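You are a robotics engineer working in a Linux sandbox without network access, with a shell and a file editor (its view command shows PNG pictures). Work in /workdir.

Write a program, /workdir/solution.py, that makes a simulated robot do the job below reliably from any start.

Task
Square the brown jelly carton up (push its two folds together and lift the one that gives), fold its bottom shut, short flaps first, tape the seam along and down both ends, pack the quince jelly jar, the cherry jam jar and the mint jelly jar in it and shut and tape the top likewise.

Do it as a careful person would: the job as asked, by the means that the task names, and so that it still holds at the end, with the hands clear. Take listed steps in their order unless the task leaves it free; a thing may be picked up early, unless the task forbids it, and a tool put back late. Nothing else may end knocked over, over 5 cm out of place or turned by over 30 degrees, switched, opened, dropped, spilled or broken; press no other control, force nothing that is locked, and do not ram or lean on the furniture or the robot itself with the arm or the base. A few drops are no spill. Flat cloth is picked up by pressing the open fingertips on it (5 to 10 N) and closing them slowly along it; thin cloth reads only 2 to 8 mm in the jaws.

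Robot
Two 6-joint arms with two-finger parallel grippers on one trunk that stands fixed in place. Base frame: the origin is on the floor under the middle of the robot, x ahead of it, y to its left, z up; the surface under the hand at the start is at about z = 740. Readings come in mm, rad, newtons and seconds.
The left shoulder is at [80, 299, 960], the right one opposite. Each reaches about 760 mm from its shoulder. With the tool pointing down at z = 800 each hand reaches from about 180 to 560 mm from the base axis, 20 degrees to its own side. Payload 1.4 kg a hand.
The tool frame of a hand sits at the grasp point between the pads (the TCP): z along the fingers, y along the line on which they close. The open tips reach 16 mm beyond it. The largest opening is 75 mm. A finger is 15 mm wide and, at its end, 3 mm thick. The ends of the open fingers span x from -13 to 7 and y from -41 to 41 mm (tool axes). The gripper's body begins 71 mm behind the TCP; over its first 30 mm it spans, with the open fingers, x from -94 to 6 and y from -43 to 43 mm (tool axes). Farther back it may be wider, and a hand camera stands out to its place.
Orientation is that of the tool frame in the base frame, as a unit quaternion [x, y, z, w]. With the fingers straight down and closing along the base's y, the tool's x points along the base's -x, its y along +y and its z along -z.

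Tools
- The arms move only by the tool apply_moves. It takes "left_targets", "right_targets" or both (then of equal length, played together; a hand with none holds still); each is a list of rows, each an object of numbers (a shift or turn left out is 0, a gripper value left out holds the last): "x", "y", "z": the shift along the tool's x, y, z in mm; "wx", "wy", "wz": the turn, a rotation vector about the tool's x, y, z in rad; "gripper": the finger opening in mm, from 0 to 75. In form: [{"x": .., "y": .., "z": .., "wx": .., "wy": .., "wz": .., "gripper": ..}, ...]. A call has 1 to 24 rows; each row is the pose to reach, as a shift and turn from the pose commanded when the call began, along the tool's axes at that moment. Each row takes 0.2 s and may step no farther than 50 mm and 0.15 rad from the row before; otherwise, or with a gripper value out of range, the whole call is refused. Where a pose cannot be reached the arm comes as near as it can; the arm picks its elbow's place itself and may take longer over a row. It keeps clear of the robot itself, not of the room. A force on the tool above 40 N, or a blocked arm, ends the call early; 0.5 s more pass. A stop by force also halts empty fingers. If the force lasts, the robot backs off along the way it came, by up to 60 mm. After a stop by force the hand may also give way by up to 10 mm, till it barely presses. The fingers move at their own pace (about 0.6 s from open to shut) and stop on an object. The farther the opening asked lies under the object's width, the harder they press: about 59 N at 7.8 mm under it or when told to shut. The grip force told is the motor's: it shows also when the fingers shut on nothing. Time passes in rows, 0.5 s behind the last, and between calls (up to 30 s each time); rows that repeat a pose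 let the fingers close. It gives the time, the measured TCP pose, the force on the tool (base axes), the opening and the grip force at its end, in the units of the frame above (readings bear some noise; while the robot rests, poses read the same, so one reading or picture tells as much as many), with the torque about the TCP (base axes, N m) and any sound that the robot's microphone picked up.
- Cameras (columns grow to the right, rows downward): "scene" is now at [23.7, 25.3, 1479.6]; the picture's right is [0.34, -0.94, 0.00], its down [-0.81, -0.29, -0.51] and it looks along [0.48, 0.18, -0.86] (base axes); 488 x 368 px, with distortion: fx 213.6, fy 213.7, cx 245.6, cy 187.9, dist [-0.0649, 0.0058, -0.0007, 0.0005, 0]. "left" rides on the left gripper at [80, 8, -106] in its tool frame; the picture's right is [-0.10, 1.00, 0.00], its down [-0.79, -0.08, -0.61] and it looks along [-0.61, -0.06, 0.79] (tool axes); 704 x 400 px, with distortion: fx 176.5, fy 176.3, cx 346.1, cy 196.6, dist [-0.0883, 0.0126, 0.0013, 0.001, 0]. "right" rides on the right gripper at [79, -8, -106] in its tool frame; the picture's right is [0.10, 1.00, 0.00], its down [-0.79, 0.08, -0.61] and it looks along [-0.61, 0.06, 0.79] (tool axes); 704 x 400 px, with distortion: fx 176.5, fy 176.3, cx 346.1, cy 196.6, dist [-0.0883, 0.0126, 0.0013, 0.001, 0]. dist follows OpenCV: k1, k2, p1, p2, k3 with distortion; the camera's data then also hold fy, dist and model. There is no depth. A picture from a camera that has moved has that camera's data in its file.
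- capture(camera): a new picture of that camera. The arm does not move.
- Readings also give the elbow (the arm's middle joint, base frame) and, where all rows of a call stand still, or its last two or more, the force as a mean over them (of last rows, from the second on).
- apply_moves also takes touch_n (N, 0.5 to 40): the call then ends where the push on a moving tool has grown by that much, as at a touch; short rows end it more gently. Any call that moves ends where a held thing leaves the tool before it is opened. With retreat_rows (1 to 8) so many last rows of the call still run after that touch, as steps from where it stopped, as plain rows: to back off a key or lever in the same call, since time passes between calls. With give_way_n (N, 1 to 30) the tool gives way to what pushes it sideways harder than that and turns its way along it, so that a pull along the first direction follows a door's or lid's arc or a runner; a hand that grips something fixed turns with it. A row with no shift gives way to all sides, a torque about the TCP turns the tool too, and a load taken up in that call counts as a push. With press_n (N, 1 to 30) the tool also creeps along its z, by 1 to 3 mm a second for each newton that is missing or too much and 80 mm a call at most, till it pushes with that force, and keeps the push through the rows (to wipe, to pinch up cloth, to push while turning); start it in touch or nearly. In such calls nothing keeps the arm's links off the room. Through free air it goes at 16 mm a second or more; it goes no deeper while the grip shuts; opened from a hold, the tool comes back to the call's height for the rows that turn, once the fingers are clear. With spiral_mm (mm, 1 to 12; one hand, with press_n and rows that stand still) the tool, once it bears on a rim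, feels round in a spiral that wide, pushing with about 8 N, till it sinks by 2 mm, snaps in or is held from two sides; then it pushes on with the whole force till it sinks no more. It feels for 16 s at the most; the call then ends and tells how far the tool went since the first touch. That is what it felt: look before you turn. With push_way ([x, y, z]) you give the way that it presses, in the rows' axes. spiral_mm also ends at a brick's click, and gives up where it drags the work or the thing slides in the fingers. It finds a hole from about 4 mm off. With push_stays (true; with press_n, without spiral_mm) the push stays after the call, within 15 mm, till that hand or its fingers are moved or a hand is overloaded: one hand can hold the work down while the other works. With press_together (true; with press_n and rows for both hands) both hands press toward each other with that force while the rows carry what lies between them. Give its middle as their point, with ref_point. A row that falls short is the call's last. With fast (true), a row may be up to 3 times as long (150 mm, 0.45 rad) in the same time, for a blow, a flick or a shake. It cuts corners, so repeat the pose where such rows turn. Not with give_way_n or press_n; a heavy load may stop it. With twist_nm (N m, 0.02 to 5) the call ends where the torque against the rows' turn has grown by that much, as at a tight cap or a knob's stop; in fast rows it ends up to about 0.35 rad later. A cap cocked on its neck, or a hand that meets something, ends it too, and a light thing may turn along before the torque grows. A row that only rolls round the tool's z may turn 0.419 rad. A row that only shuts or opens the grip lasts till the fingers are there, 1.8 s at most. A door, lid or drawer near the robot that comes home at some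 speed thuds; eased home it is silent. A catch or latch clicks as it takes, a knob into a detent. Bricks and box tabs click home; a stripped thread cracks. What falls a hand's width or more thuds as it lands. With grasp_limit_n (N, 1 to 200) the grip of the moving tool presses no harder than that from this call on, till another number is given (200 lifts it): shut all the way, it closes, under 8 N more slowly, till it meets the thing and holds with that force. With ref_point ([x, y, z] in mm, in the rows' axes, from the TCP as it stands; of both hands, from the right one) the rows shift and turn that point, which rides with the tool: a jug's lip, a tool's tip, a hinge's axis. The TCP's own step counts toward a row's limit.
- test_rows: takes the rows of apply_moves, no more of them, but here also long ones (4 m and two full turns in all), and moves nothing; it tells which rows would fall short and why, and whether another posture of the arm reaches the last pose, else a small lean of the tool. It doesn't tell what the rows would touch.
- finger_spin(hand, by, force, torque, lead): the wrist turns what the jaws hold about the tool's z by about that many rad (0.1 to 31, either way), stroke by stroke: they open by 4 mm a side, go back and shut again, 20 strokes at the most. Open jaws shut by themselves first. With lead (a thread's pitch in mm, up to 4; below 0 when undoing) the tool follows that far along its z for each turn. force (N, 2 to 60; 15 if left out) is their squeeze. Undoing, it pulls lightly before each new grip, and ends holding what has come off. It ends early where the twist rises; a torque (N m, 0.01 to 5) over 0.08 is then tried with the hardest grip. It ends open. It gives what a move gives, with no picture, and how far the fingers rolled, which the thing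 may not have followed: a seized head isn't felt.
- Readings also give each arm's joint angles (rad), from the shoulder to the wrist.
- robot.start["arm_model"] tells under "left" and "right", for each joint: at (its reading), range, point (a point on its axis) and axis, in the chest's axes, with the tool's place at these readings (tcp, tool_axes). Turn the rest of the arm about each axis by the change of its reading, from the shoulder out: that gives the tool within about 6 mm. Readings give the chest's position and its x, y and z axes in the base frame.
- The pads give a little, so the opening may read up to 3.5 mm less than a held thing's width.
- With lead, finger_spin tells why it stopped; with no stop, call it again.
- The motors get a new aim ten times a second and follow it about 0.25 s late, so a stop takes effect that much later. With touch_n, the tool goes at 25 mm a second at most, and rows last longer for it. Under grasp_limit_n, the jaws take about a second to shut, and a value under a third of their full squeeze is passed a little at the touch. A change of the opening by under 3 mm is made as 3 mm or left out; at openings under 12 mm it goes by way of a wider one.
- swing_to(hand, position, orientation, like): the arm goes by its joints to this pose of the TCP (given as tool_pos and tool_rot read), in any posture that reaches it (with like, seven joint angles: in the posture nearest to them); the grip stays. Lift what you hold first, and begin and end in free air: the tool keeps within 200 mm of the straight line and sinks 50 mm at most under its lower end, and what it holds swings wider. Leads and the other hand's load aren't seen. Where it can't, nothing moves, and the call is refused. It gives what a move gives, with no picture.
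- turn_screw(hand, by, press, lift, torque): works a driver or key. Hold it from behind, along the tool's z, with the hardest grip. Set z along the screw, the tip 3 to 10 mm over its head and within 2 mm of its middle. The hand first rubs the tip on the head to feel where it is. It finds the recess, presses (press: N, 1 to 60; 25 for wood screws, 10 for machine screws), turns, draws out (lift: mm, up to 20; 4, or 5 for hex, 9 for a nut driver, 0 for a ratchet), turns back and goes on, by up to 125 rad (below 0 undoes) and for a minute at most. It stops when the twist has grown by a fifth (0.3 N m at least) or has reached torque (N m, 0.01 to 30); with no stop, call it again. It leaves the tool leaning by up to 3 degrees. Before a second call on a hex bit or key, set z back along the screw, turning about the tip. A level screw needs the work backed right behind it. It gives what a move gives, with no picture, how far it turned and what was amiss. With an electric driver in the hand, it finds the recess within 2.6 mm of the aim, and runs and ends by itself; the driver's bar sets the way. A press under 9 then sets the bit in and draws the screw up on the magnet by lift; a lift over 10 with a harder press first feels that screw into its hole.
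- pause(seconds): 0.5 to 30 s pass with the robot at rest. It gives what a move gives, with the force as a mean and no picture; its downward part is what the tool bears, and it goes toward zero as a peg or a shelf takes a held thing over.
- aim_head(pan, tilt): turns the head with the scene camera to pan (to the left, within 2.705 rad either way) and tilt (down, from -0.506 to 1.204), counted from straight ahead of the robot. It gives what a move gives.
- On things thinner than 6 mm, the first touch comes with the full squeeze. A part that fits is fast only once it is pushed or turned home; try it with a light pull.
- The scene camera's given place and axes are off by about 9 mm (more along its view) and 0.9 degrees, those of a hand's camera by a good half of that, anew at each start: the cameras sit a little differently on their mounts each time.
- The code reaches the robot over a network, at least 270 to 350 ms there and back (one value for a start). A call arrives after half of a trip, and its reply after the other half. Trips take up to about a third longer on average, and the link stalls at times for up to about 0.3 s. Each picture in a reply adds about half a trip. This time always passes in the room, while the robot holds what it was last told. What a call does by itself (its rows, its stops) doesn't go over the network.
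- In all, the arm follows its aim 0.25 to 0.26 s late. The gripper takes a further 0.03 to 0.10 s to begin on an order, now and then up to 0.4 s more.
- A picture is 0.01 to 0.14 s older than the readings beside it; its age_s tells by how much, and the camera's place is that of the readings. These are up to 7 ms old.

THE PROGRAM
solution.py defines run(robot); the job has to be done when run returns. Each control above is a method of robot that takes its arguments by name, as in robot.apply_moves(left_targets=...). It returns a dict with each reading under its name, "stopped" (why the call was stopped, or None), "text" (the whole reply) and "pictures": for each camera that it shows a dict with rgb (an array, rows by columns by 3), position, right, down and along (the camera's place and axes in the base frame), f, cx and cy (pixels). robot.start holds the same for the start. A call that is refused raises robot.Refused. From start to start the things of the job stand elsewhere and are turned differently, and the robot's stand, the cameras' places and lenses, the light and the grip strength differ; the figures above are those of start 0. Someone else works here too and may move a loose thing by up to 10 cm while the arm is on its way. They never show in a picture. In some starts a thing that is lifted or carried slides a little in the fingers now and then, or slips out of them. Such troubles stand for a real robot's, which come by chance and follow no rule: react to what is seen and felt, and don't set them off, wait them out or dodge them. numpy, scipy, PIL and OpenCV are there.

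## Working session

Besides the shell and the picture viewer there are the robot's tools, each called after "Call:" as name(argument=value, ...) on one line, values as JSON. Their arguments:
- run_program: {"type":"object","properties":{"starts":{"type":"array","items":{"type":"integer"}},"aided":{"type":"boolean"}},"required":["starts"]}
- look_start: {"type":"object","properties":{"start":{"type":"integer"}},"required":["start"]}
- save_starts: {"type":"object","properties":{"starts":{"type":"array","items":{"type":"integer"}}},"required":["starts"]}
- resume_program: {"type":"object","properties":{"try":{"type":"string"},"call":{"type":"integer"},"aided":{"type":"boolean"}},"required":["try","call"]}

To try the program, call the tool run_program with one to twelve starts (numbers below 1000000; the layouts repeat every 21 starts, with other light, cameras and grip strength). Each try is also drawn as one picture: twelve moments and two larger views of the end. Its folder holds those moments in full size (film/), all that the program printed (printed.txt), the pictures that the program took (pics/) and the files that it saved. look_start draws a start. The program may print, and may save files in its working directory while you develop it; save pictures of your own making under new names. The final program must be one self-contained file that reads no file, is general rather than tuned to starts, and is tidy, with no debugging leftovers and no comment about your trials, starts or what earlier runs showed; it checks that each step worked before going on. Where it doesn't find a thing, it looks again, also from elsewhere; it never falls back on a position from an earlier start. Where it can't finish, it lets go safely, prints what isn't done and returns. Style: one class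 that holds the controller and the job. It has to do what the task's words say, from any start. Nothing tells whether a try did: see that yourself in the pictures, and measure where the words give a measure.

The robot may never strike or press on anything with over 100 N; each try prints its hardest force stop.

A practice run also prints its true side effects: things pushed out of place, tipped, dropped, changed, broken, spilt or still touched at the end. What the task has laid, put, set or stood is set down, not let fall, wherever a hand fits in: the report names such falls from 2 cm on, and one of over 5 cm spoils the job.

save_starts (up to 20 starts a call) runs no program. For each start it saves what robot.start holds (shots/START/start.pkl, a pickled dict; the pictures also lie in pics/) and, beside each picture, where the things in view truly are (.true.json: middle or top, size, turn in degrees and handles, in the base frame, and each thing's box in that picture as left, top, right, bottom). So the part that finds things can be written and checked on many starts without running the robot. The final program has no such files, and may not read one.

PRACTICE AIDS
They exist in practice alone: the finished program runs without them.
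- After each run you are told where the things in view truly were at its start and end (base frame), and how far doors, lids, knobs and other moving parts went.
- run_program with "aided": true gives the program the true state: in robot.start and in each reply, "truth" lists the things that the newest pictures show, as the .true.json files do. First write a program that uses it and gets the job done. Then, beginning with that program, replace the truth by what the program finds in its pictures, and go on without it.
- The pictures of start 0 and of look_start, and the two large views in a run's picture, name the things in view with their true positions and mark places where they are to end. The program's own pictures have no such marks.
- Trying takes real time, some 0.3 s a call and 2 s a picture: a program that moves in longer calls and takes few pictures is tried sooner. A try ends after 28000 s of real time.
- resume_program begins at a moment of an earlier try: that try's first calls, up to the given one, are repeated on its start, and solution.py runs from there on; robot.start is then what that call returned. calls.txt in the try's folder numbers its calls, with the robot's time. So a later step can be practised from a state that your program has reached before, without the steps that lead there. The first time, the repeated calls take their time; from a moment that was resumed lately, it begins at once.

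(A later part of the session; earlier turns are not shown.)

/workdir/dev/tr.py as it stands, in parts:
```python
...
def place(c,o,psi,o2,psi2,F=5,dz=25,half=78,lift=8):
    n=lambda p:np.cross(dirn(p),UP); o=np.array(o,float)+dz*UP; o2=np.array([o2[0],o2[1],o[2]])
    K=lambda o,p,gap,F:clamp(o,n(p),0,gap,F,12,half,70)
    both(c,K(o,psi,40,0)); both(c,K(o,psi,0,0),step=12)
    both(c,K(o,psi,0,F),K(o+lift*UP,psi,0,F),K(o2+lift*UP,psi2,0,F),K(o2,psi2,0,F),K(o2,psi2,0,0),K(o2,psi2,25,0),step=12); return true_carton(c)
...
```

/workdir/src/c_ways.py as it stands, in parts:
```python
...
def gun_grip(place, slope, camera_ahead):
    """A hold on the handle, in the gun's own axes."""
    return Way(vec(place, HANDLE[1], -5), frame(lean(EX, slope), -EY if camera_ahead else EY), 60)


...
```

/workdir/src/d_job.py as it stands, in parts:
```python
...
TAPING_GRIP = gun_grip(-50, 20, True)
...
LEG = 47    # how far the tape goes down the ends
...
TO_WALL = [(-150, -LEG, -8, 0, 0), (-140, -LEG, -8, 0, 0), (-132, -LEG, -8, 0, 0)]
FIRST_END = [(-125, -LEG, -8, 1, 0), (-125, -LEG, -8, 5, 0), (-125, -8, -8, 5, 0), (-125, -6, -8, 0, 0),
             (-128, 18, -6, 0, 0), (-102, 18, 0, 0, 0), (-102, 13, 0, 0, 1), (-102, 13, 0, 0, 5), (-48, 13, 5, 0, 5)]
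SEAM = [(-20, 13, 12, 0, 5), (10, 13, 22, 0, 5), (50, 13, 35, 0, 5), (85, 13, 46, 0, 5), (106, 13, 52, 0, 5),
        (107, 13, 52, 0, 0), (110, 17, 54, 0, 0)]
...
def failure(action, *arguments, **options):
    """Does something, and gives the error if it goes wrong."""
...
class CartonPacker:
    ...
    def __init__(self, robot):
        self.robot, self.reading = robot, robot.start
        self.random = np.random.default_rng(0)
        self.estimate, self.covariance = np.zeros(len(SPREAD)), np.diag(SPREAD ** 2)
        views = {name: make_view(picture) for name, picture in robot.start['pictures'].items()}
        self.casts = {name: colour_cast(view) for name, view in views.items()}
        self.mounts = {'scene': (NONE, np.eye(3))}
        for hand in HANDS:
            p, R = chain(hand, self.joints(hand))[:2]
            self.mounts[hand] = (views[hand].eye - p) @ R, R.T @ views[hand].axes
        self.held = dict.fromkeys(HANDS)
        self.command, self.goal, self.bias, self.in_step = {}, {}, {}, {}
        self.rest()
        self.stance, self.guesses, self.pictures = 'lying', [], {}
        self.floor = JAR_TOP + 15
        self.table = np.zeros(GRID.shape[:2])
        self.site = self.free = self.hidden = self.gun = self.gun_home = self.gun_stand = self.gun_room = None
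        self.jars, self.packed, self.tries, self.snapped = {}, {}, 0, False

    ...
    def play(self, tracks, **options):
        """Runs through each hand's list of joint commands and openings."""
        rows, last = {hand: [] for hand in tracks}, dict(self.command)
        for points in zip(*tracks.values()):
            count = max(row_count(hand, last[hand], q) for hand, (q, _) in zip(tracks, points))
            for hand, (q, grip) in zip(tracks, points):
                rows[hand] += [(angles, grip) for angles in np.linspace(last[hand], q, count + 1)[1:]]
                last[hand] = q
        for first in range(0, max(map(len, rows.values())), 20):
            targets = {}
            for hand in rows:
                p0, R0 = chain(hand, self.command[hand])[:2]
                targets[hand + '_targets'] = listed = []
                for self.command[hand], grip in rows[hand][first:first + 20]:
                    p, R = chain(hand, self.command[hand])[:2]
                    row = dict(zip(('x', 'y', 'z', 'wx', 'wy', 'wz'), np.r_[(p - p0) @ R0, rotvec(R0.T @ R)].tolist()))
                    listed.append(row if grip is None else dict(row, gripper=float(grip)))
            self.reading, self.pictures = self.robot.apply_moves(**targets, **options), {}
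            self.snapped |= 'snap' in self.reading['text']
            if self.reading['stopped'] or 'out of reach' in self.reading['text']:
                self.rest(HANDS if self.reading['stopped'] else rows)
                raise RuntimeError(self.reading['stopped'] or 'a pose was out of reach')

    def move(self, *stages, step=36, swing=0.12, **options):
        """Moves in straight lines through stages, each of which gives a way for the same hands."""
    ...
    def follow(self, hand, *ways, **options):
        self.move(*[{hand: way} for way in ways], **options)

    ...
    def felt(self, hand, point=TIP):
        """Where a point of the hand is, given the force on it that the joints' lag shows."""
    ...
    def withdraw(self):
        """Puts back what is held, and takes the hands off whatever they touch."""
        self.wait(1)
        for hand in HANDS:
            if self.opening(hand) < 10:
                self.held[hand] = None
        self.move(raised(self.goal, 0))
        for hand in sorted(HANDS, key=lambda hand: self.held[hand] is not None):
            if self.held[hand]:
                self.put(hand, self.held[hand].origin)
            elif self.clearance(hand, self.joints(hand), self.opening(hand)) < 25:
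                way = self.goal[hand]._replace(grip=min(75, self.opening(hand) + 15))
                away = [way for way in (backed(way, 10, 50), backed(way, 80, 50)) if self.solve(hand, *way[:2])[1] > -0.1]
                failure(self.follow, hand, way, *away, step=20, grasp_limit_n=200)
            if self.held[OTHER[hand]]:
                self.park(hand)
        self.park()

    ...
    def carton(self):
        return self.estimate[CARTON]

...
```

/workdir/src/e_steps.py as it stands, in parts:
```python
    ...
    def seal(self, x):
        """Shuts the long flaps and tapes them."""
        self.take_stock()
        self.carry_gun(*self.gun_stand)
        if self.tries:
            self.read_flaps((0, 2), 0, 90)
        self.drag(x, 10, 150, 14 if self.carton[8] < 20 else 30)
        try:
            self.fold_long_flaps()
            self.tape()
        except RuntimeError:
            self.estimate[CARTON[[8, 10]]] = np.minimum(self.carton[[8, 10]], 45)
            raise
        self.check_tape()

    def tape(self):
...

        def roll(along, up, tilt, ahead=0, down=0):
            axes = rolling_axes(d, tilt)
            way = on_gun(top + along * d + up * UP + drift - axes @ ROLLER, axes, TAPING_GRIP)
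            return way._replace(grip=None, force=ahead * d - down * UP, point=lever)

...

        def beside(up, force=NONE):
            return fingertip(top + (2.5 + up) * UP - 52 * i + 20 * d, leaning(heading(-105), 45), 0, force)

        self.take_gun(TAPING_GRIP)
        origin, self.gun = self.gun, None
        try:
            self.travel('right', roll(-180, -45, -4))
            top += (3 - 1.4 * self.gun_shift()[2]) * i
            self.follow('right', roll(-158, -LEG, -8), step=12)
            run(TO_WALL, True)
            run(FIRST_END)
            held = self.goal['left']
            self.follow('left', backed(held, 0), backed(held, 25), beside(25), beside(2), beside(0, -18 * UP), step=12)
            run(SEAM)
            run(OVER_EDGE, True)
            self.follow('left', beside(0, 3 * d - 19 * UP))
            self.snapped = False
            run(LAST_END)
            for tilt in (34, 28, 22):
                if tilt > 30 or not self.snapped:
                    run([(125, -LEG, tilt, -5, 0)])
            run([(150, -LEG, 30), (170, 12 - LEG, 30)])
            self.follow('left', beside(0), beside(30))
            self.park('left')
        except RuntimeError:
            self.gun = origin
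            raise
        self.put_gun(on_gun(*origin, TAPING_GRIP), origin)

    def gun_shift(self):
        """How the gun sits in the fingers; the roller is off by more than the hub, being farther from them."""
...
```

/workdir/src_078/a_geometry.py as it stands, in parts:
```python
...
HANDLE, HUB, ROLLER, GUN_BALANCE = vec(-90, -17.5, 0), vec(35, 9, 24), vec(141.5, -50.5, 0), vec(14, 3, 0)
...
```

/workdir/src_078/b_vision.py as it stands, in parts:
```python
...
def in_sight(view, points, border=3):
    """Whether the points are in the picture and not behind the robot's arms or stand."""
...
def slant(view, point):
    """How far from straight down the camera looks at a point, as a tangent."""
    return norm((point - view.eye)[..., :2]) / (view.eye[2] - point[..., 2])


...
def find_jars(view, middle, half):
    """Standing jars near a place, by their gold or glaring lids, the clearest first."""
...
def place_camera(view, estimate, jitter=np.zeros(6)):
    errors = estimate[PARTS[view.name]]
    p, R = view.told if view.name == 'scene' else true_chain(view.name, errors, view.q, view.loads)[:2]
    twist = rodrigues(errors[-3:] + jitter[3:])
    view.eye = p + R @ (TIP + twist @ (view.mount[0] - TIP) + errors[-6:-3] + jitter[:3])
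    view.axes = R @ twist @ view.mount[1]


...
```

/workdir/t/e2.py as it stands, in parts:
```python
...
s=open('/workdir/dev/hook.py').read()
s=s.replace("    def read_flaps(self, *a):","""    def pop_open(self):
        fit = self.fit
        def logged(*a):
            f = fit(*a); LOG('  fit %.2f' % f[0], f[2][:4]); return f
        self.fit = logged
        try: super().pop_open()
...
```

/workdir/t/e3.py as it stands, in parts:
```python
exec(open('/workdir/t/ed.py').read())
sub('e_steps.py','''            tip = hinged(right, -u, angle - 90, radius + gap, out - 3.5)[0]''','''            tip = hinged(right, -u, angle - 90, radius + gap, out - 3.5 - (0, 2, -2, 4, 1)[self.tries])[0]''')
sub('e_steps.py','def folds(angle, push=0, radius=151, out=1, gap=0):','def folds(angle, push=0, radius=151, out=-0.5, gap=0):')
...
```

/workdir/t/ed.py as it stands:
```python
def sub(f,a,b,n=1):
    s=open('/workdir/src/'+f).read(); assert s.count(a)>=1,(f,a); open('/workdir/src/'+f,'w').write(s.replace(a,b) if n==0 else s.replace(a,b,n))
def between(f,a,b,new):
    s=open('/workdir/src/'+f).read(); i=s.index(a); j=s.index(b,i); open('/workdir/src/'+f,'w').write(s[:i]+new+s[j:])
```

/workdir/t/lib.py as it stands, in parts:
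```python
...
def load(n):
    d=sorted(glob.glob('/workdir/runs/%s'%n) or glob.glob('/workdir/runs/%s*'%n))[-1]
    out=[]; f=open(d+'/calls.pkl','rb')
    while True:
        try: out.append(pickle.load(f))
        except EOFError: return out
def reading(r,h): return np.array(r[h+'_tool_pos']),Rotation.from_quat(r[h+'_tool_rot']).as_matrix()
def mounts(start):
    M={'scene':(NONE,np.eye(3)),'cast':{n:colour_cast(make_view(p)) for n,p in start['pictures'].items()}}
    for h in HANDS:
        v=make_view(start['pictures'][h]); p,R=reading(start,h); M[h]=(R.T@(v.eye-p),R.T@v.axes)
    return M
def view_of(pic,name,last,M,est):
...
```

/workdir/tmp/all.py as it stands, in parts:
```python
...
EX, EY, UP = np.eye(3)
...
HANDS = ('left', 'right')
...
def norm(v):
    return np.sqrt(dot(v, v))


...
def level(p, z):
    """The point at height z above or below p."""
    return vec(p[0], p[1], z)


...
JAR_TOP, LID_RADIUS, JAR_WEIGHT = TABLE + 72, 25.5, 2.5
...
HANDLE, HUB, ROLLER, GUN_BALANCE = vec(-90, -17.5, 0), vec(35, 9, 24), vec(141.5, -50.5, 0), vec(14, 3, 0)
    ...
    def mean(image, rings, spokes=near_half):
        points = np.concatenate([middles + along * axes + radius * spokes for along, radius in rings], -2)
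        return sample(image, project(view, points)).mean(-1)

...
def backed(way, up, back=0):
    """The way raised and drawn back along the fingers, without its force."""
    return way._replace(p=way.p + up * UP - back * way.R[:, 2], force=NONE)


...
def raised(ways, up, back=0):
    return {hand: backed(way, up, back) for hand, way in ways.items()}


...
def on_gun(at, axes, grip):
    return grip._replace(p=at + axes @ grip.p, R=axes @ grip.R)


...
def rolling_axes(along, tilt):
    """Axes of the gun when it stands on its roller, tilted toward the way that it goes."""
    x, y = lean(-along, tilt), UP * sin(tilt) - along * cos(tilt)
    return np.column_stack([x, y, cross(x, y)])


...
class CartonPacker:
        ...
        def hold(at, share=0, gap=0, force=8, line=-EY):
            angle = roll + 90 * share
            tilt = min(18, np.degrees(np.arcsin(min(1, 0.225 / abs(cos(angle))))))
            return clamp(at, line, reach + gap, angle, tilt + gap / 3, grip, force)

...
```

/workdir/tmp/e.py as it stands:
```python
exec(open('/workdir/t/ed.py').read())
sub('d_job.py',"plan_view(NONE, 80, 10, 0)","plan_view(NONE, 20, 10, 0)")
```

View /workdir/tmp/m.png

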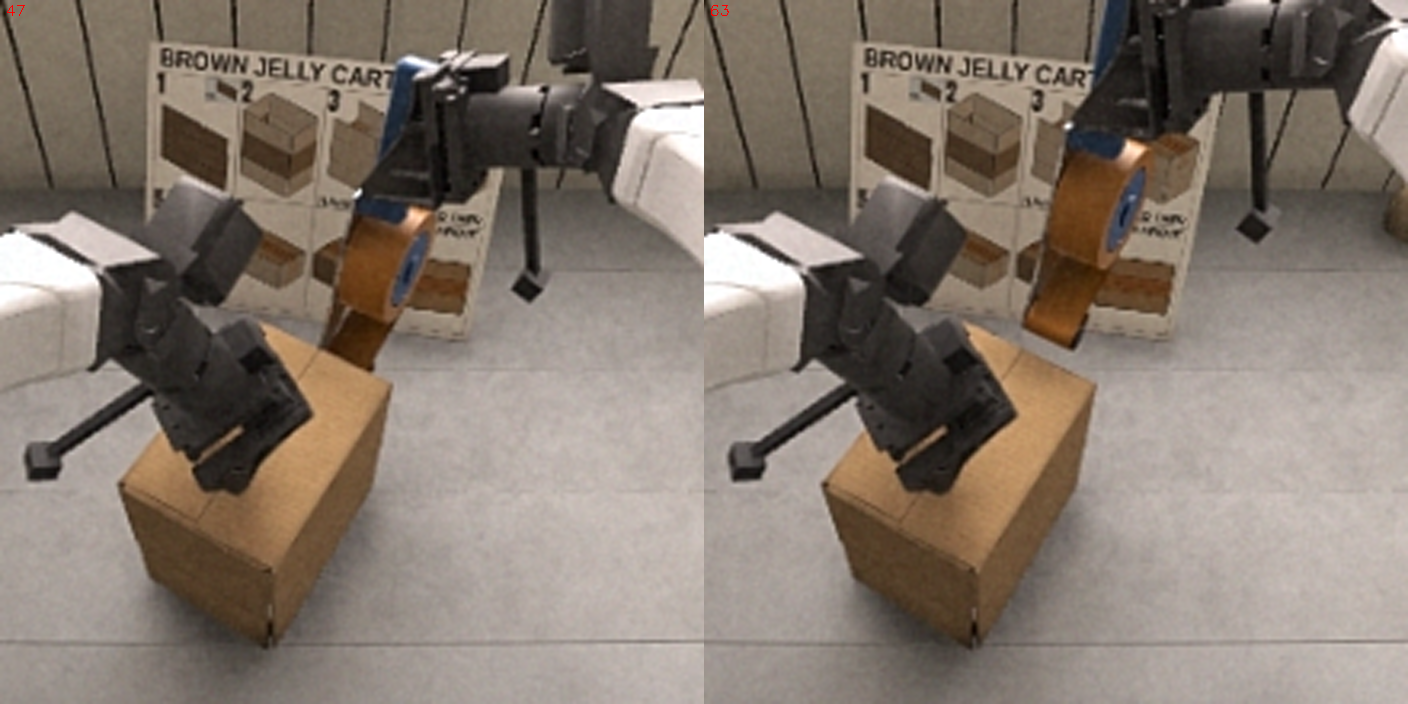

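```bash
cd /workdir; cat > tmp/e1.py <<'E'
exec(open('/workdir/t/ed.py').read())
sub('d_job.py',"""            self.snapped |= 'snap' in self.reading['text']
""","""            self.heard += self.reading.get('heard') or ''
""")
sub('d_job.py',"self.jars, self.packed, self.tries, self.snapped = {}, {}, 0, False","self.jars, self.packed, self.tries, self.heard = {}, {}, 0, ''")
sub('d_job.py',"""FIRST_END = [(-125, -LEG, -8, 1, 0), (-125, -LEG, -8, 5, 0), (-125, -8, -8, 5, 0), (-125, -6, -8, 0, 0),
             (-128, 18, -6, 0, 0), (-102, 18, 0, 0, 0), (-102, 13, 0, 0, 1), (-102, 13, 0, 0, 5), (-48, 13, 5, 0, 5)]
""","""FIRST_END = [(-125, -LEG, -8, 1, 0), (-125, -LEG, -8, 5, 0), (-125, -8, -8, 5, 0), (-125, -6, -8, 0, 0), (-128, 19, -6, 0, 0)]
ONTO_TOP = [(-102, 19, 0, 0, 0), (-102, 13, 0, 0, 1), (-102, 13, 0, 0, 5), (-48, 13, 5, 0, 5)]
""")
between('e_steps.py',"        def roll(along, up, tilt, ahead=0, down=0):","        def beside(up","""        def place(along, up):
            return top + along * d + up * UP + np.interp(along, [104, 116], [0, 5]) * i

        def roll(along, up, tilt, ahead=0, down=0):
            axes = rolling_axes(d, tilt)
            way = on_gun(place(along, up) + drift - axes @ ROLLER, axes, TAPING_GRIP)
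            return way._replace(grip=None, force=ahead * d - down * UP, point=lever)

        def run(rows, steer=False):
            for group in [[row] for row in rows] if steer else [rows]:
                self.follow('right', *[roll(*row) for row in group], step=5, swing=0.06)
                if steer:
                    lag = place(*group[0][:2]) - self.felt('right', lever)
                    drift[:] += 0.6 * np.clip(lag - (lag @ d) * d * bool(group[0][3]), -10, 10)

""")
between('e_steps.py',"            top += (3 - 1.4","            held = self.goal['left']","""            # The tape catches only near the middle of the wall; it is then heard to come off the roll.
            for aside in (-1 - 1.4 * self.gun_shift()[2], -8, 16):
                top, self.heard = top + aside * i, ''
                self.follow('right', roll(-158, -LEG, -8), step=12)
                run(TO_WALL, True)
                run(FIRST_END)
                if 'rip' in self.heard:
                    break
                run([(-158, 19, -8)])
            else:
                raise RuntimeError('the tape does not catch')
            run(ONTO_TOP)
""")
sub('e_steps.py',"            self.snapped = False\n","            self.heard = ''\n")
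sub('e_steps.py',"if tilt > 30 or not self.snapped:","if tilt > 30 or 'snap' not in self.heard:")
sub('e_steps.py',"self.follow('left', beside(0), beside(30))","self.follow('left', beside(0), beside(30), backed(beside(30), 30, 60))")
sub('e_steps.py',"14 if self.carton[8] < 20 else 30","14 if self.carton[8] < 20 else 20")
sub('d_job.py',"        self.move(raised(self.goal, 0))\n","        failure(self.move, raised(self.goal, 0))\n")
E
python tmp/e1.py; sed -i 's/    snapped = False/    heard = ""/' dev/hook.py
for s in 68 72 74; do echo "--- $s"; grep -vE "measure|route|LIMIT|flaps|taped|width" runs/079_start$s/log.txt | cut -c1-230 | tail -n 32; done
```

```text
--- 68
  #202 gun [ 593. -438.  769.] 45 1 | blue[ 599 -449  769]y44
== 6 calibrate there call 202 t=379 cpu=27
== 7 square the carton up call 256 t=488 cpu=32
  #257 jars quin[345.6 539.4] cher[481.2 538.1] mint[ 256.8 -516.1] | quin[351 540 776] cher[544 570 767]t90 mint[ 262 -524  776] blue[ 599 -449  769]y44
  fit 0.96 [418.6 -16.3 -90.8   2. ]
  fit 0.77 [422.7  69.9 -90.9  89.2]
== 8 turn it bottom up call 285 t=539 cpu=34
== 10 shut and tape the bottom call 305 t=600 cpu=36
  #335 pick right [ 573.3 -490.7  764. ] z [0.24, 0.24, -0.94] | quin[351 540 776] cher[544 570 767]t90 mint[ 262 -524  776] blue[ 599 -449  769]y44
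  hub_shift [3.9 0.1 0.6]
   !! #362 apply_moves None ['heard: rip, rip, snap']
== 11 turn the carton upright call 382 t=781 cpu=42
  #383 jars quin[347.2 539.4] cher[475.9 532. ] mint[ 256.6 -516.1] | quin[351 540 776] cher[544 570 767]t90 mint[ 262 -524  776] blue[ 604 -448  769]y44
== 12 pack the quince jar call 408 t=840 cpu=44
  #408 jars quin[345.6 539.4] cher[481.2 538. ] mint[ 256.8 -516.2] | quin[351 540 776] cher[544 570 767]t90 mint[ 262 -524  776] blue[ 604 -448  769]y44
  #412 pick left [337.6 543.4 808. ] z [-0.16, 0.06, -0.98] | quin[351 540 776] cher[544 570 767]t90 mint[ 262 -524  776] blue[ 604 -448  769]y44
  packed True {'quince': array([ 65.2, -25.5])} quin[285  24 783] cher[544 570 767]t90 mint[ 262 -524  776]
== 13 pack the cherry jar call 428 t=871 cpu=44
  #430 jars cher[478.1 543.8] mint[ 256.5 -516. ] | quin[285  24 783] cher[544 570 767]t90 mint[ 262 -524  776] blue[ 604 -448  769]y44
  #435 pick left [478.1 543.8 808. ] z [0.05, -0.05, -1.0] | quin[285  24 783] cher[544 570 767]t90 mint[ 262 -524  776] blue[ 604 -448  769]y44
TROUBLE #439 the grip missed ['pack:1488', 'take_jar:1391', 'pick:2151', 'pick:1082']
  packed False {'quince': array([ 65.2, -25.5])} quin[285  24 783] cher[544 570 767]t90 mint[ 262 -524  776] blue[ 604 -448  769]y44
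  #448 jars cher[481.4 537.8] mint[ 256.6 -516.1] | quin[285  24 783] cher[544 570 767]t90 mint[ 262 -524  776] blue[ 604 -448  769]y44
  #453 pick left [481.4 537.8 808. ] z [0.04, -0.05, -1.0] | quin[285  24 783] cher[544 570 767]t90 mint[ 262 -524  776] blue[ 604 -448  769]y44
TROUBLE #457 the grip missed ['pack:1488', 'take_jar:1391', 'pick:2151', 'pick:1082']
  packed False {'quince': array([ 65.2, -25.5])} quin[285  24 783] cher[544 570 767]t90 mint[ 262 -524  776] blue[ 604 -448  769]y44
  #471 pick left [481.4 538.1 808. ] z [0.04, -0.05, -1.0] | quin[285  24 783] cher[544 570 767]t90 mint[ 262 -524  776] blue[ 604 -448  769]y44
TROUBLE #475 the grip missed ['pack:1488', 'take_jar:1391', 'pick:2151', 'pick:1082']
  packed False {'quince': array([ 65.2, -25.5])} quin[285  24 783] cher[544 570 767]t90 mint[ 262 -524  776] blue[ 604 -448  769]y44
  #489 pick left [481.4 537.8 808. ] z [0.04, -0.05, -1.0] | quin[285  24 783] cher[544 570 767]t90 mint[ 262 -524  776] blue[ 604 -448  769]y44
TROUBLE #493 the grip missed ['pack:1488', 'take_jar:1391', 'pick:2151', 'pick:1082']
== END call 497 t=992
--- 72
  #91 pick left [489.7  52.5 792. ] z [0.5, -0.28, -0.82] | quin[501  48 776] cher[ 248 -445  776] mint[ 299 -549  776] blue[ 539 -706  769]y10
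TROUBLE #95 the grip missed ['slide:1535', 'take_stock:1358', 'clear_jars:1464', 'shift_jar:1417', 'take_jar:1391', 'pick:2151', 'pick:1082']
  #104 fallen 3 ['quince'] [549.2   0.8 767. ] -15 1 | quin[557 -12 776] cher[ 248 -445  776] mint[ 299 -549  776] blue[ 539 -706  769]y10
  #107 fallen 4 ['quince'] [539.6 -12.6 767. ] 19 2 | quin[557 -12 776] cher[ 248 -445  776] mint[ 299 -549  776] blue[ 539 -706  769]y10
  #108 fallen 5 ['quince'] [547.  -12.6 767. ] 15 3 | quin[557 -12 776] cher[ 248 -445  776] mint[ 299 -549  776] blue[ 539 -706  769]y10
  #112 fallen 6 ['quince'] [547.  -12.2 767. ] 15 4 | quin[557 -12 776] cher[ 248 -445  776] mint[ 299 -549  776] blue[ 539 -706  769]y10
  #114 pick right [558.6  -9.1 767. ] z [0.51, 0.14, -0.85] | quin[557 -12 776] cher[ 248 -445  776] mint[ 299 -549  776]
  #126 jars quin[ 398.5 -104.1] cher[ 239.9 -439.4] mint[ 289.6 -541.5] | quin[ 407 -109  776] cher[ 248 -445  776] mint[ 299 -549  776] blue[ 539 -706  769]y10
  #133 pick left [ 396.5 -105.8  792. ] z [0.37, -0.44, -0.82] | quin[ 407 -109  776] cher[ 248 -445  776] mint[ 299 -549  776] blue[ 539 -706  769]y10
  #153 jars quin[615. 319.] cher[ 239.8 -439.2] mint[ 289.6 -541.8] | quin[626 314 776] cher[ 248 -445  776] mint[ 299 -549  776] blue[ 539 -706  769]y10
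== 5 lay the tape gun ready call 171 t=320 cpu=26
  #175 pick right [ 410.3 -735.7  764. ] z [0.69, 0.14, -0.71] | quin[626 314 776] cher[ 248 -445  776] mint[ 299 -549  776] blue[ 539 -706  769]y10
  #187 gun [ 479. -576.  769.] 47 -1 | blue[ 495 -592  769]y30
TROUBLE #187 no hand reaches there ['<lambda>:2025', 'carry_gun:1912', 'best:1573']
TROUBLE #190 no hand reaches there ['<lambda>:2025', 'carry_gun:1912', 'best:1573']
TROUBLE #193 no hand reaches there ['<lambda>:2025', 'carry_gun:1912', 'best:1573']
  #200 gun [ 482. -584.  769.] 31 1 | blue[ 495 -592  769]y30
== 6 calibrate there call 200 t=361 cpu=31
== 7 square the carton up call 251 t=466 cpu=36
  #252 jars quin[611.6 317.4] cher[ 240.1 -440.5] mint[ 290.8 -543.2] | quin[626 314 776] cher[ 248 -445  776] mint[ 299 -549  776] blue[ 495 -592  769]y30
  #252 gun [ 481. -576.  769.] 49 -1 | blue[ 495 -592  769]y30
  fit 0.97 [410.4 -14.4 -87.3   2. ]
  fit 0.83 [409.1  69.3 -87.2  89.2]
== 8 turn it bottom up call 280 t=516 cpu=38
  #284 gun [ 487. -585.  769.] 30 1 | blue[ 495 -592  769]y30
== 10 shut and tape the bottom call 304 t=582 cpu=41
  #338 pick right [ 454.3 -623.7  764. ] z [0.29, 0.18, -0.94] | quin[626 314 776] cher[ 248 -445  776] mint[ 299 -549  776] blue[ 495 -592  769]y30
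  #352 gun [ 530. -556.  769.] 76 -1 | blue[ 540 -567  769]y48
TROUBLE #352 no hand reaches there ['seal:1936', 'carry_gun:1912', 'best:1573']
TROUBLE #355 no hand reaches there ['seal:1936', 'carry_gun:1912', 'best:1573']
TROUBLE #358 no hand reaches there ['seal:1936', 'carry_gun:1912', 'best:1573']
== END call 360 t=685
--- 74
== 4 make room call 68 t=127 cpu=9
  #72 pick right [389.9 -86.9 785. ] z [0.0, 0.0, -1.0] | quin[514  -2 776] cher[689 -18 776] mint[401 -95 776]
  #86 pick left [506.4   5.9 792. ] z [0.48, -0.31, -0.82] | quin[514  -2 776] cher[689 -18 776] mint[ 241 -366  776] blue[ 306 -527  769]y-35
  #99 pick right [680.8  -7.4 796.6] z [0.77, 0.36, -0.53] | quin[645 309 776] cher[689 -18 776] mint[ 241 -366  776]
  #116 fallen 3 ['cherry'] [687.4 -13.8 767. ] 7 1 | quin[645 309 776] cher[692 -19 776] mint[ 241 -366  776] blue[ 306 -527  769]y-35
  #120 jars quin[633.1 319.6] cher[677.6  -7.5] mint[ 237.6 -360.4] | quin[645 309 776] cher[692 -19 776] mint[ 241 -366  776] blue[ 306 -527  769]y-35
  #123 pick right [677.6  -7.5 796.6] z [0.77, 0.36, -0.53] | quin[645 309 776] cher[692 -19 776] mint[ 241 -366  776]
  #147 fallen 3 ['cherry'] [ 359.6 -729.2  767. ] -65 2 | quin[645 309 776] cher[ 356 -731  776] mint[ 241 -366  776] blue[ 306 -527  769]y-35
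  #150 fallen 4 ['cherry'] [ 355.1 -731.1  767. ] -53 3 | quin[645 309 776] cher[ 356 -731  776] mint[ 241 -366  776] blue[ 306 -527  769]y-35
  #151 fallen 5 ['cherry'] [ 355.5 -730.4  767. ] -57 4 | quin[645 309 776] cher[ 356 -731  776] mint[ 241 -366  776] blue[ 306 -527  769]y-35
  #154 fallen 6 ['cherry'] [ 357.  -729.2  767. ] -58 5 | quin[645 309 776] cher[ 356 -731  776] mint[ 241 -366  776] blue[ 306 -527  769]y-35
  #155 fallen 7 ['cherry'] [ 357.  -729.2  767. ] -58 5 | quin[645 309 776] cher[ 356 -731  776] mint[ 241 -366  776] blue[ 306 -527  769]y-35
  #158 fallen 8 ['cherry'] [ 357.  -729.2  767. ] -58 6 | quin[645 309 776] cher[ 356 -731  776] mint[ 241 -366  776] blue[ 306 -527  769]y-35
  #159 fallen 9 ['cherry'] [ 357.  -729.2  767. ] -58 6 | quin[645 309 776] cher[ 356 -731  776] mint[ 241 -366  776] blue[ 306 -527  769]y-35
  #162 fallen 10 ['cherry'] [ 357.  -729.2  767. ] -59 7 | quin[645 309 776] cher[ 356 -731  776] mint[ 241 -366  776] blue[ 306 -527  769]y-35
  #164 pick right [ 363.2 -739.5  767. ] z [0.21, -0.35, -0.91] | quin[645 309 776] cher[ 356 -731  776] mint[ 241 -366  776] blue[ 306 -527  769]y-35
  #176 jars quin[633.6 319.8] cher[ 256.9 -608.4] mint[ 237.4 -358.4] | quin[645 309 776] cher[ 259 -618  776] mint[ 241 -366  776] blue[ 306 -527  769]y-35
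  #179 pick right [ 260.8 -611.8  789. ] z [0.07, -0.33, -0.94] | quin[645 309 776] cher[ 259 -618  776] mint[ 241 -366  776] blue[ 306 -527  769]y-35
  #204 fallen 3 ['cherry'] [ 362.6 -723.   767. ] -78 2 | quin[645 309 776] cher[ 352 -726  776] mint[ 241 -366  776] blue[ 306 -527  769]y-35
  #207 fallen 4 ['cherry'] [ 348.9 -724.1  767. ] -58 3 | quin[645 309 776] cher[ 352 -726  776] mint[ 241 -366  776] blue[ 306 -527  769]y-35
  #208 fallen 5 ['cherry'] [ 348.9 -724.1  767. ] -58 3 | quin[645 309 776] cher[ 352 -726  776] mint[ 241 -366  776] blue[ 306 -527  769]y-35
  #213 jars quin[633.5 319.8] cher[ 354.  -711.5] mint[ 237.1 -359.4] | quin[645 309 776] cher[ 352 -726  776] mint[ 241 -366  776] blue[ 306 -527  769]y-35
== 5 lay the tape gun ready call 214 t=412 cpu=33
  #218 pick right [ 255.6 -504.5  764. ] z [-0.22, 0.14, -0.97] | quin[645 309 776] cher[ 352 -726  776] mint[ 241 -366  776] blue[ 306 -527  769]y-35
TROUBLE #221 something blocks the fingers ['<lambda>:2025', 'carry_gun:1913', 'take_gun:1905', 'pick:2151', 'pick:1079']
  #230 pick right [ 256.9 -504.6  764. ] z [-0.22, 0.14, -0.97] | quin[645 309 776] cher[ 352 -726  776] mint[ 241 -366  776] blue[ 306 -527  769]y-35
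TROUBLE #233 something blocks the fingers ['<lambda>:2025', 'carry_gun:1913', 'take_gun:1905', 'pick:2151', 'pick:1079']
  #242 pick right [ 254.5 -502.9  764. ] z [-0.22, 0.14, -0.97] | quin[645 309 776] cher[ 352 -726  776] mint[ 241 -366  776] blue[ 306 -526  769]y-35
TROUBLE #245 something blocks the fingers ['<lambda>:2025', 'carry_gun:1913', 'take_gun:1905', 'pick:2151', 'pick:1079']
  #254 pick right [ 255.4 -502.   764. ] z [-0.22, 0.14, -0.97] | quin[645 309 776] cher[ 352 -726  776] mint[ 241 -366  776] blue[ 307 -525  769]y-35
TROUBLE #257 something blocks the fingers ['<lambda>:2025', 'carry_gun:1913', 'take_gun:1905', 'pick:2151', 'pick:1079']
== END call 261 t=485
```

```bash
cd /workdir; sed -n 212,231p src/b_vision.py; cat > t/j5.py <<'E'
# j5.py RUN.. : finds of standing lids for each true jar pose; pairs' triangulated heights
import types,re
exec(open('/workdir/t/lib.py').read())
sys.modules['waymod']=types.ModuleType('waymod'); sys.modules['waymod'].Way=Way
OUT=[]
for run in sys.argv[1:]:
  for d in sorted(glob.glob('/workdir/runs/%s*'%run)):
    D=load(d.split('/')[-1])
    if not D[0][2].get('truth') or 'left' not in D[0][2].get('pictures',{}): continue
    states=[]
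    for f in sorted(glob.glob(d+'/state_*.pkl')):
        try: states.append(pickle.load(open(f,'rb')))
        except Exception as e: pass
    if len(states)<4: continue
    poses={}
    for m,(n,k,r) in enumerate(D):
        if 'left_tool_pos' in r: last=r
        if n!='capture' or m<states[2][1]: continue
        S=[s for s,c in states if c<=m][-1]
        jars=[t for t in r['truth'] if 'jar' in t['name'] and t['centre'][2]<779]
        if not jars or last['left_finger_force']>5 or last['right_finger_force']>5: continue
        cam=k['camera']; M=mounts(D[0][2]); v=view_of(r['pictures'][cam],cam,last,M,S['estimate']); v.mount=S['mounts'][cam]; place_camera(v,S['estimate'])
        for t in jars:
            c=np.array(t['centre']); key=(t['name'][:4],*np.round(c[:2]/6).astype(int),t.get('tilt',0)>45)
            L=poses.setdefault(key,[])
            if any(norm(v.eye-e[1])<20 for e in L) or not in_sight(v,c+30*UP) or slant(v,c)>2.3: continue
            f=[j for j in find_jars(v,c,110) if norm(j.at-level(c,JAR_TOP))<(110 if key[3] else 35) and all(norm(j.at-level(np.array(o['centre']),JAR_TOP))>35 for o in jars if o is not t)]
            L.append((m,v.eye,cam,c,f[0] if f else None,slant(v,c)))
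    OUT+=[(d.split('/')[-1],key,L) for key,L in poses.items()]
    print(d,len(poses),flush=True)
pickle.dump(OUT,open('/workdir/tmp/j5.pkl','wb'))
E
timeout 550 python t/j5.py 079 073 2>&1 | tail -3
```

```text
    return norm((point - view.eye)[..., :2]) / (view.eye[2] - point[..., 2])


def jar_colours(view):
    """How much each pixel looks like a gold lid, like jelly, and like a glare or a label."""
    bright, yellow = view.light - view.table_light, ramp(view.lime - 0.15 * view.warm, 0.03, 0.07)
    gold = yellow * np.maximum(ramp(view.warm - 1.3 * view.lime, 0, 0.1), ramp(bright, 0.1, 0.2))
    red, green = view.warm - 3 * view.lime - 0.4 * np.minimum(bright, 0), np.minimum(view.lime - view.warm, view.lime - 0.1)
    return gold, np.maximum(ramp(red, 0.55, 0.8), ramp(green, 0, 0.12)), ramp(bright, 0.3, 0.45)


def find_jars(view, middle, half):
    """Standing jars near a place, by their gold or glaring lids, the clearest first."""
    lid = np.maximum(*view.jar_colours[::2])
    grid, disc = plan_view(middle, half, 4, JAR_TOP), norm(plan_view(NONE, 24, 4, 0)) < 23
    filled = cv2.filter2D(sample(lid, project(view, grid)), -1, disc / disc.sum())
    places, filled = grid[filled > 0.6], filled[filled > 0.6]
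    if not len(places):
        return []
    away = bearing(places - view.eye)[:, None]
/workdir/runs/073_start41 6
/workdir/runs/073_start45 3
/workdir/runs/073_start54 7
```

```bash
cd /workdir; cat > t/j6.py <<'E'
exec(open('/workdir/t/lib.py').read())
OUT=pickle.load(open('/workdir/tmp/j5.pkl','rb'))
H={True:[],False:[]}; seen={True:[],False:[]}
for run,key,L in OUT:
    F=[e for e in L if e[4] is not None]
    for e in L: seen[key[3]].append((e[5],e[4] is not None,e[2]=='scene'))
    if key[3]: print(run,key,' '.join('%d%s s%.1f %s'%(e[0],e[2][0],e[5],'-' if e[4] is None else '%.2f@%s'%(e[4].score,(e[4].at-e[3])[:2].round())) for e in L))
    for a in range(len(F)):
        for b in range(a):
            p,q=F[a][4],F[b][4]; s=[(j.eye-j.at)[:2]/(j.eye-j.at)[2] for j in (p,q)]; ds=s[0]-s[1]; dp=(p.at-q.at)[:2]
            H[key[3]].append((norm(ds),-dp@ds/max(ds@ds,1e-6),norm(dp),max(p.slant,q.slant)))
for lying in (False,True):
    h=np.array(H[lying]); s=np.array(seen[lying]); print('lying',lying)
    for a,b in ((0,.3),(.3,.6),(.6,1),(1,1.5),(1.5,2.3)):
        k=(s[:,0]>=a)&(s[:,0]<b); print('  slant',a,b,'hand n',(k&(s[:,2]==0)).sum(),'found %.2f'%s[k&(s[:,2]==0),1].mean(),'scene n',(k&(s[:,2]==1)).sum(),'found %.2f'%s[k&(s[:,2]==1),1].mean())
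    for a,b in ((.2,.35),(.35,.5),(.5,.8),(.8,1.3),(1.3,9)):
        k=(h[:,0]>=a)&(h[:,0]<b) if len(h) else []
        if np.sum(k): print('  base',a,b,k.sum(),'h',np.percentile(h[k,1],[0,2,10,50,90,100]),'dp',np.percentile(h[k,2],[0,50,90,98,100]))
E
python t/j6.py 2>/dev/null | cut -c1-330
```

```text
079_start68 ('cher', np.int64(81), np.int64(76), True) 126l s0.4 - 127s s0.9 - 131l s0.6 -
079_start68 ('cher', np.int64(81), np.int64(92), True) 145s s1.0 0.91@[-56. -40.] 152l s0.4 - 157l s0.9 0.71@[-45. -48.]
079_start68 ('cher', np.int64(91), np.int64(95), True) 168s s1.1 0.79@[-63. -30.] 212l s0.9 - 428l s2.0 0.65@[-69. -61.] 434l s0.5 - 446l s1.1 0.93@[-75. -16.]
073_start39 ('quin', np.int64(58), np.int64(19), True) 132s s0.5 - 140l s0.8 0.70@[-8. 54.] 145l s0.5 - 151l s1.0 0.67@[-17.  59.] 163l s0.6 -
073_start41 ('quin', np.int64(69), np.int64(61), True) 114s s0.7 - 116l s0.7 - 121l s0.9 - 142l s0.2 - 190r s2.1 - 206l s0.5 - 226l s0.3 - 231l s0.4 - 236r s2.1 - 254l s0.8 - 273r s1.4 - 278r s1.5 - 295l s0.5 - 319l s0.6 0.65@[-19.  53.] 324l s0.1 - 347r s1.6 - 357l s0.2 - 363l s0.5 - 381r s1.4 -
lying False
  slant 0 0.3 hand n 45 found 1.00 scene n 0 found nan
  slant 0.3 0.6 hand n 131 found 1.00 scene n 22 found 1.00
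  slant 0.6 1 hand n 111 found 0.95 scene n 110 found 1.00
  slant 1 1.5 hand n 102 found 0.85 scene n 4 found 1.00
  slant 1.5 2.3 hand n 164 found 0.87 scene n 0 found nan
  base 0.2 0.35 93 h [-34.5 -28.4 -16.3  -2.2   8.8  85.5] dp [ 0.1  2.3  9.7 15.3 25.9]
  base 0.35 0.5 158 h [-49.1 -29.5 -17.7  -3.5   5.1  24.7] dp [ 0.4  3.6  9.4 19.  25.8]
  base 0.5 0.8 326 h [-39.6 -23.5 -11.2  -2.6   3.6  40.2] dp [ 0.   3.9 11.7 26.6 27.7]
  base 0.8 1.3 375 h [-28.6 -17.5  -9.3  -3.    2.6  26.4] dp [ 0.4  5.7 14.1 23.  33.6]
  base 1.3 9 578 h [-20.2 -12.8  -8.6  -3.3   0.5  12.6] dp [ 0.2  8.3 20.7 31.3 42.1]
lying True
  slant 0 0.3 hand n 4 found 0.00 scene n 0 found nan
  slant 0.3 0.6 hand n 10 found 0.10 scene n 1 found 0.00
  slant 0.6 1 hand n 7 found 0.29 scene n 3 found 0.33
  slant 1 1.5 hand n 5 found 0.40 scene n 1 found 1.00
  slant 1.5 2.3 hand n 4 found 0.25 scene n 0 found nan
  base 0.35 0.5 3 h [-38.3 -37.9 -36.3 -28.5 -28.2 -28.2] dp [10.8 14.  17.6 18.4 18.6]
  base 0.8 1.3 1 h [-29.4 -29.4 -29.4 -29.4 -29.4 -29.4] dp [31.1 31.1 31.1 31.1 31.1]
  base 1.3 9 1 h [-31.2 -31.2 -31.2 -31.2 -31.2 -31.2] dp [45.4 45.4 45.4 45.4 45.4]
```

```bash
cd /workdir; cat > t/s5.py <<'E'
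exec(open('/workdir/t/lib.py').read())
for run in sys.argv[1:]:
  for d in sorted(glob.glob('/workdir/runs/%s*'%run)):
    D=load(d.split('/')[-1]); hold={}
    for m,(n,k,r) in enumerate(D):
        if 'left_tool_pos' not in r: continue
        for h in HANDS:
            if h+'_targets' in k and k.get('grasp_limit_n') in (35,200) and k[h+'_targets'][-1].get('gripper')==0 and r[h+'_grip_width']>15: hold[h]=[m,[]]
            elif h in hold and h+'_targets' in k and k[h+'_targets'][-1].get('gripper') or h in hold and r['stopped']:
                a,L=hold.pop(h); F=[f for _,f,_,_ in L]
                if min(F)<0.7*F[0] or r['stopped']: print(d.split('/')[-1],h,a,' '.join('%.1fs:%dN/%.0f/z%d'%(t-L[0][0],f,w,z) for t,f,w,z in L[:12]),'|',m,'%.1fs'%(r['clock']-L[0][0]),(r['stopped'] or '')[:40],r[h+'_tool_pos'][2])
            if h in hold: hold[h][1].append((r['clock'],r[h+'_finger_force'],r[h+'_grip_width'],r[h+'_tool_pos'][2]))
E
python t/s5.py 079 073 068 | cut -c1-260
```

```text
079_start28 right 273 0.0s:55N/22/z766 1.5s:56N/22/z796 | 275 6.6s stopped in row 20 (right hand): the held 1013.0
079_start64 right 110 0.0s:31N/51/z795 1.5s:1N/52/z823 | 112 5.2s stopped in row 10 (right hand): the held 900.3
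079_start68 left 110 0.0s:32N/54/z788 1.4s:32N/54/z819 | 112 4.8s stopped in row 5 (left hand): the held t 951.0
079_start72 right 342 0.0s:53N/22/z762 1.5s:53N/22/z796 | 344 3.5s stopped in row 6 (right hand): the held  864.6
079_start74 right 103 0.0s:30N/50/z802 1.5s:0N/51/z834 | 105 3.7s stopped in row 1 (right hand): the held  856.9
073_start29 left 74 0.0s:32N/53/z786 1.5s:32N/53/z817 | 76 3.9s stopped in row 5 (left hand): the held t 826.6
073_start29 left 362 0.0s:33N/50/z811 | 363 1.7s stopped in row 3 (left hand): the held t 847.6
073_start29 right 458 0.0s:32N/50/z806 1.5s:33N/50/z839 | 460 3.7s stopped in row 5 (right hand): the held  970.7
073_start39 left 116 0.0s:31N/53/z789 1.3s:31N/53/z819 | 118 4.3s stopped in row 5 (left hand): the held t 827.5
073_start41 left 101 0.0s:34N/53/z785 1.5s:34N/53/z816 | 103 3.6s stopped in row 4 (left hand): the held t 824.0
073_start54 left 106 0.0s:30N/53/z787 1.4s:31N/53/z818 | 108 4.4s stopped in row 5 (left hand): the held t 827.6
068_start14 right 600 0.0s:52N/22/z764 1.4s:53N/22/z798 6.3s:53N/22/z936 8.6s:52N/22/z1001 10.0s:52N/22/z1000 11.9s:52N/22/z988 13.1s:53N/22/z987 14.6s:53N/22/z972 15.9s:52N/22/z979 20.8s:52N/22/z1042 25.7s:52N/22/z1021 28.8s:52N/22/z1021 | 614 35.6s stopped i
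068_start5 left 378 0.0s:31N/50/z810 | 379 2.4s stopped in row 3 (left hand): the held t 845.8
```

```bash
cd /workdir; grep -n "def arm_balls" -B12 -A16 src/a_geometry.py; sed -n 276,286p src/a_geometry.py; grep -n "def in_sight" -A12 src/b_vision.py; python - <<'E'
exec(open('/workdir/t/lib.py').read()); exec(open('/workdir/src/c_ways.py').read())
import re
for ahead in (False,True):
  print('camera ahead',ahead)
  for place in (-50,-75,-100,-125):
    row=[]
    for slope in (-30,-15,0,15,20,30,38,45):
        g=gun_grip(place,slope,ahead)
        # finger and body outline in tool axes
        pts=np.array([(x,y,z) for y in (-43,-30,30,43) for z,xs in ((16,(-13,7)),(-20,(-30,7)),(-50,(-55,7)),(-71,(-94,6))) for x in np.linspace(*xs,5)])
        P=g.p+pts@g.R.T
        d=np.hypot(np.maximum(norm(P[:,:2]-HUB[:2])-54,0),np.maximum(P[:,2]-27,0))
        row.append('%d:%3d'%(slope,d.min()))
    print(place,' '.join(row))
E
grep -h "pick right" runs/07[39]_start*/log.txt | grep " 764\. " | wc -l
```

```text
181-    shift = foot + errors[6:9]
182-    return (p - foot) @ tilt.T + shift, tilt @ R, (points - foot) @ tilt.T + shift, axes @ tilt.T
183-
184-
185-def true_solve(hand, errors, p, R, loads=()):
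186-    """The joint readings at which the real arm has this pose, and their margin."""
187-    tilt, foot = rodrigues(errors[9:12]), FOOT[hand]
188-    q, margin = solve(hand, (p - foot - errors[6:9]) @ tilt + foot, tilt.T @ R)
189-    read = q - errors[:6] - sag(hand, q, loads)
190-    return read, np.minimum(np.minimum(read - LOWER, UPPER - read).min(-1), margin + 0.05 * (margin > 0))
191-
192-
193:def arm_balls(links, opening, held=()):
194-    """Centres and radii of balls that cover the hand, what it holds and the arm."""
195-    p, R, points, _ = links
196-    gap = opening / 2
197-    local = [(-3, s * gap, 7, 10) for s in (1, -1)] + [(-13, s * gap, -16, 20) for s in (1, -1)]
198-    local += [(-28, s * gap * 0.6, -44, 34) for s in (1, -1)] + [(-12, s * (gap * 0.8 + 6), -62, 22) for s in (1, -1)]
199-    local += [(-44, 0, -88, 60), (-44, 0, -130, 45), (40, 0, -104, 16), (80, 0, -106, 24), *held]
200-    local = np.array(local, float)
201-    joints = [(4, 4, 0, 50), (3, 3, 0, 55), (2, 3, 0.66, 50), (2, 3, 0.33, 55), (2, 2, 0, 65), (1, 2, 0.66, 50),
202-              (1, 2, 0.33, 50), (1, 1, 0, 60)]
203-    limbs = np.stack([(1 - k) * points[..., a, :] + k * points[..., b, :] for a, b, k, _ in joints], -2)
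204-    centres = np.concatenate([p[..., None, :] + carried(R[..., None, :, :], local[:, :3]), limbs], -2)
205-    return centres, np.r_[local[:, 3], [joint[3] for joint in joints]]
206-
207-
208-# ---------------------------------------------------------------- the carton
209-
JAR_TOP, LID_RADIUS, JAR_WEIGHT = TABLE + 72, 25.5, 2.5
# The gun's own axes: x from the handle to the head, y toward the roll, z along the roll's axle.
GUN_HEIGHT, GUN_WEIGHT = TABLE + 29, 4.7
HANDLE, HUB, ROLLER, GUN_BALANCE = vec(-90, -17.5, 0), vec(35, 9, 24), vec(141.5, -50.5, 0), vec(14, 3, 0)
GUN_BALLS = vec(*[(35 + 26 * cos(a), 9 + 26 * sin(a), 0, 30) for a in range(0, 360, 60)], (100, -25, 0, 30),
                (135, -45, 0, 28), (-25, 8, 0, 28), *[(x, -17.5, 0, 20) for x in (-50, -80, -110, -138)])


def lying_axes(yaw, side=1):
    """Axes of the gun as it lies on either side."""
    return turn(UP, yaw) * [1, side, side]
46:def in_sight(view, points, border=3):
47-    """Whether the points are in the picture and not behind the robot's arms or stand."""
48-    centres, radii = view.balls
49-    rays, offsets = unit(points - view.eye), centres - view.eye
50-    depth = rays @ offsets.T
51-    hidden = (dot(offsets, offsets) - depth ** 2 < radii ** 2) & (depth > 0)
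52-    hidden &= depth - radii < norm(points - view.eye)[..., None]
53-    share = np.clip((900 - points[..., 2]) / np.maximum(view.eye[2] - points[..., 2], 1), 0, 1)
54-    clear = points[..., 0] + share * (view.eye[0] - points[..., 0]) > 160
55-    return in_picture(view, project(view, points), border) & clear & ~hidden.any(-1)
56-
57-
58-def plan_view(middle, half, cell, z):
camera ahead False
-50 -30:  0 -15:  0 0:  1 15:  7 20:  9 30: 11 38: 10 45: 10
-75 -30:  0 -15:  2 0: 18 15: 32 20: 34 30: 36 38: 35 45: 35
-100 -30:  0 -15: 12 0: 31 15: 51 20: 57 30: 61 38: 60 45: 60
-125 -30:  0 -15: 12 0: 40 15: 69 20: 78 30: 86 38: 85 45: 85
camera ahead True
-50 -30:  7 -15: 18 0: 24 15: 20 20: 19 30: 17 38: 15 45: 14
-75 -30: 26 -15: 39 0: 49 15: 45 20: 44 30: 42 38: 40 45: 39
-100 -30: 48 -15: 63 0: 74 15: 70 20: 68 30: 66 38: 65 45: 64
-125 -30: 70 -15: 87 0: 99 15: 95 20: 93 30: 91 38: 90 45: 89
69
```

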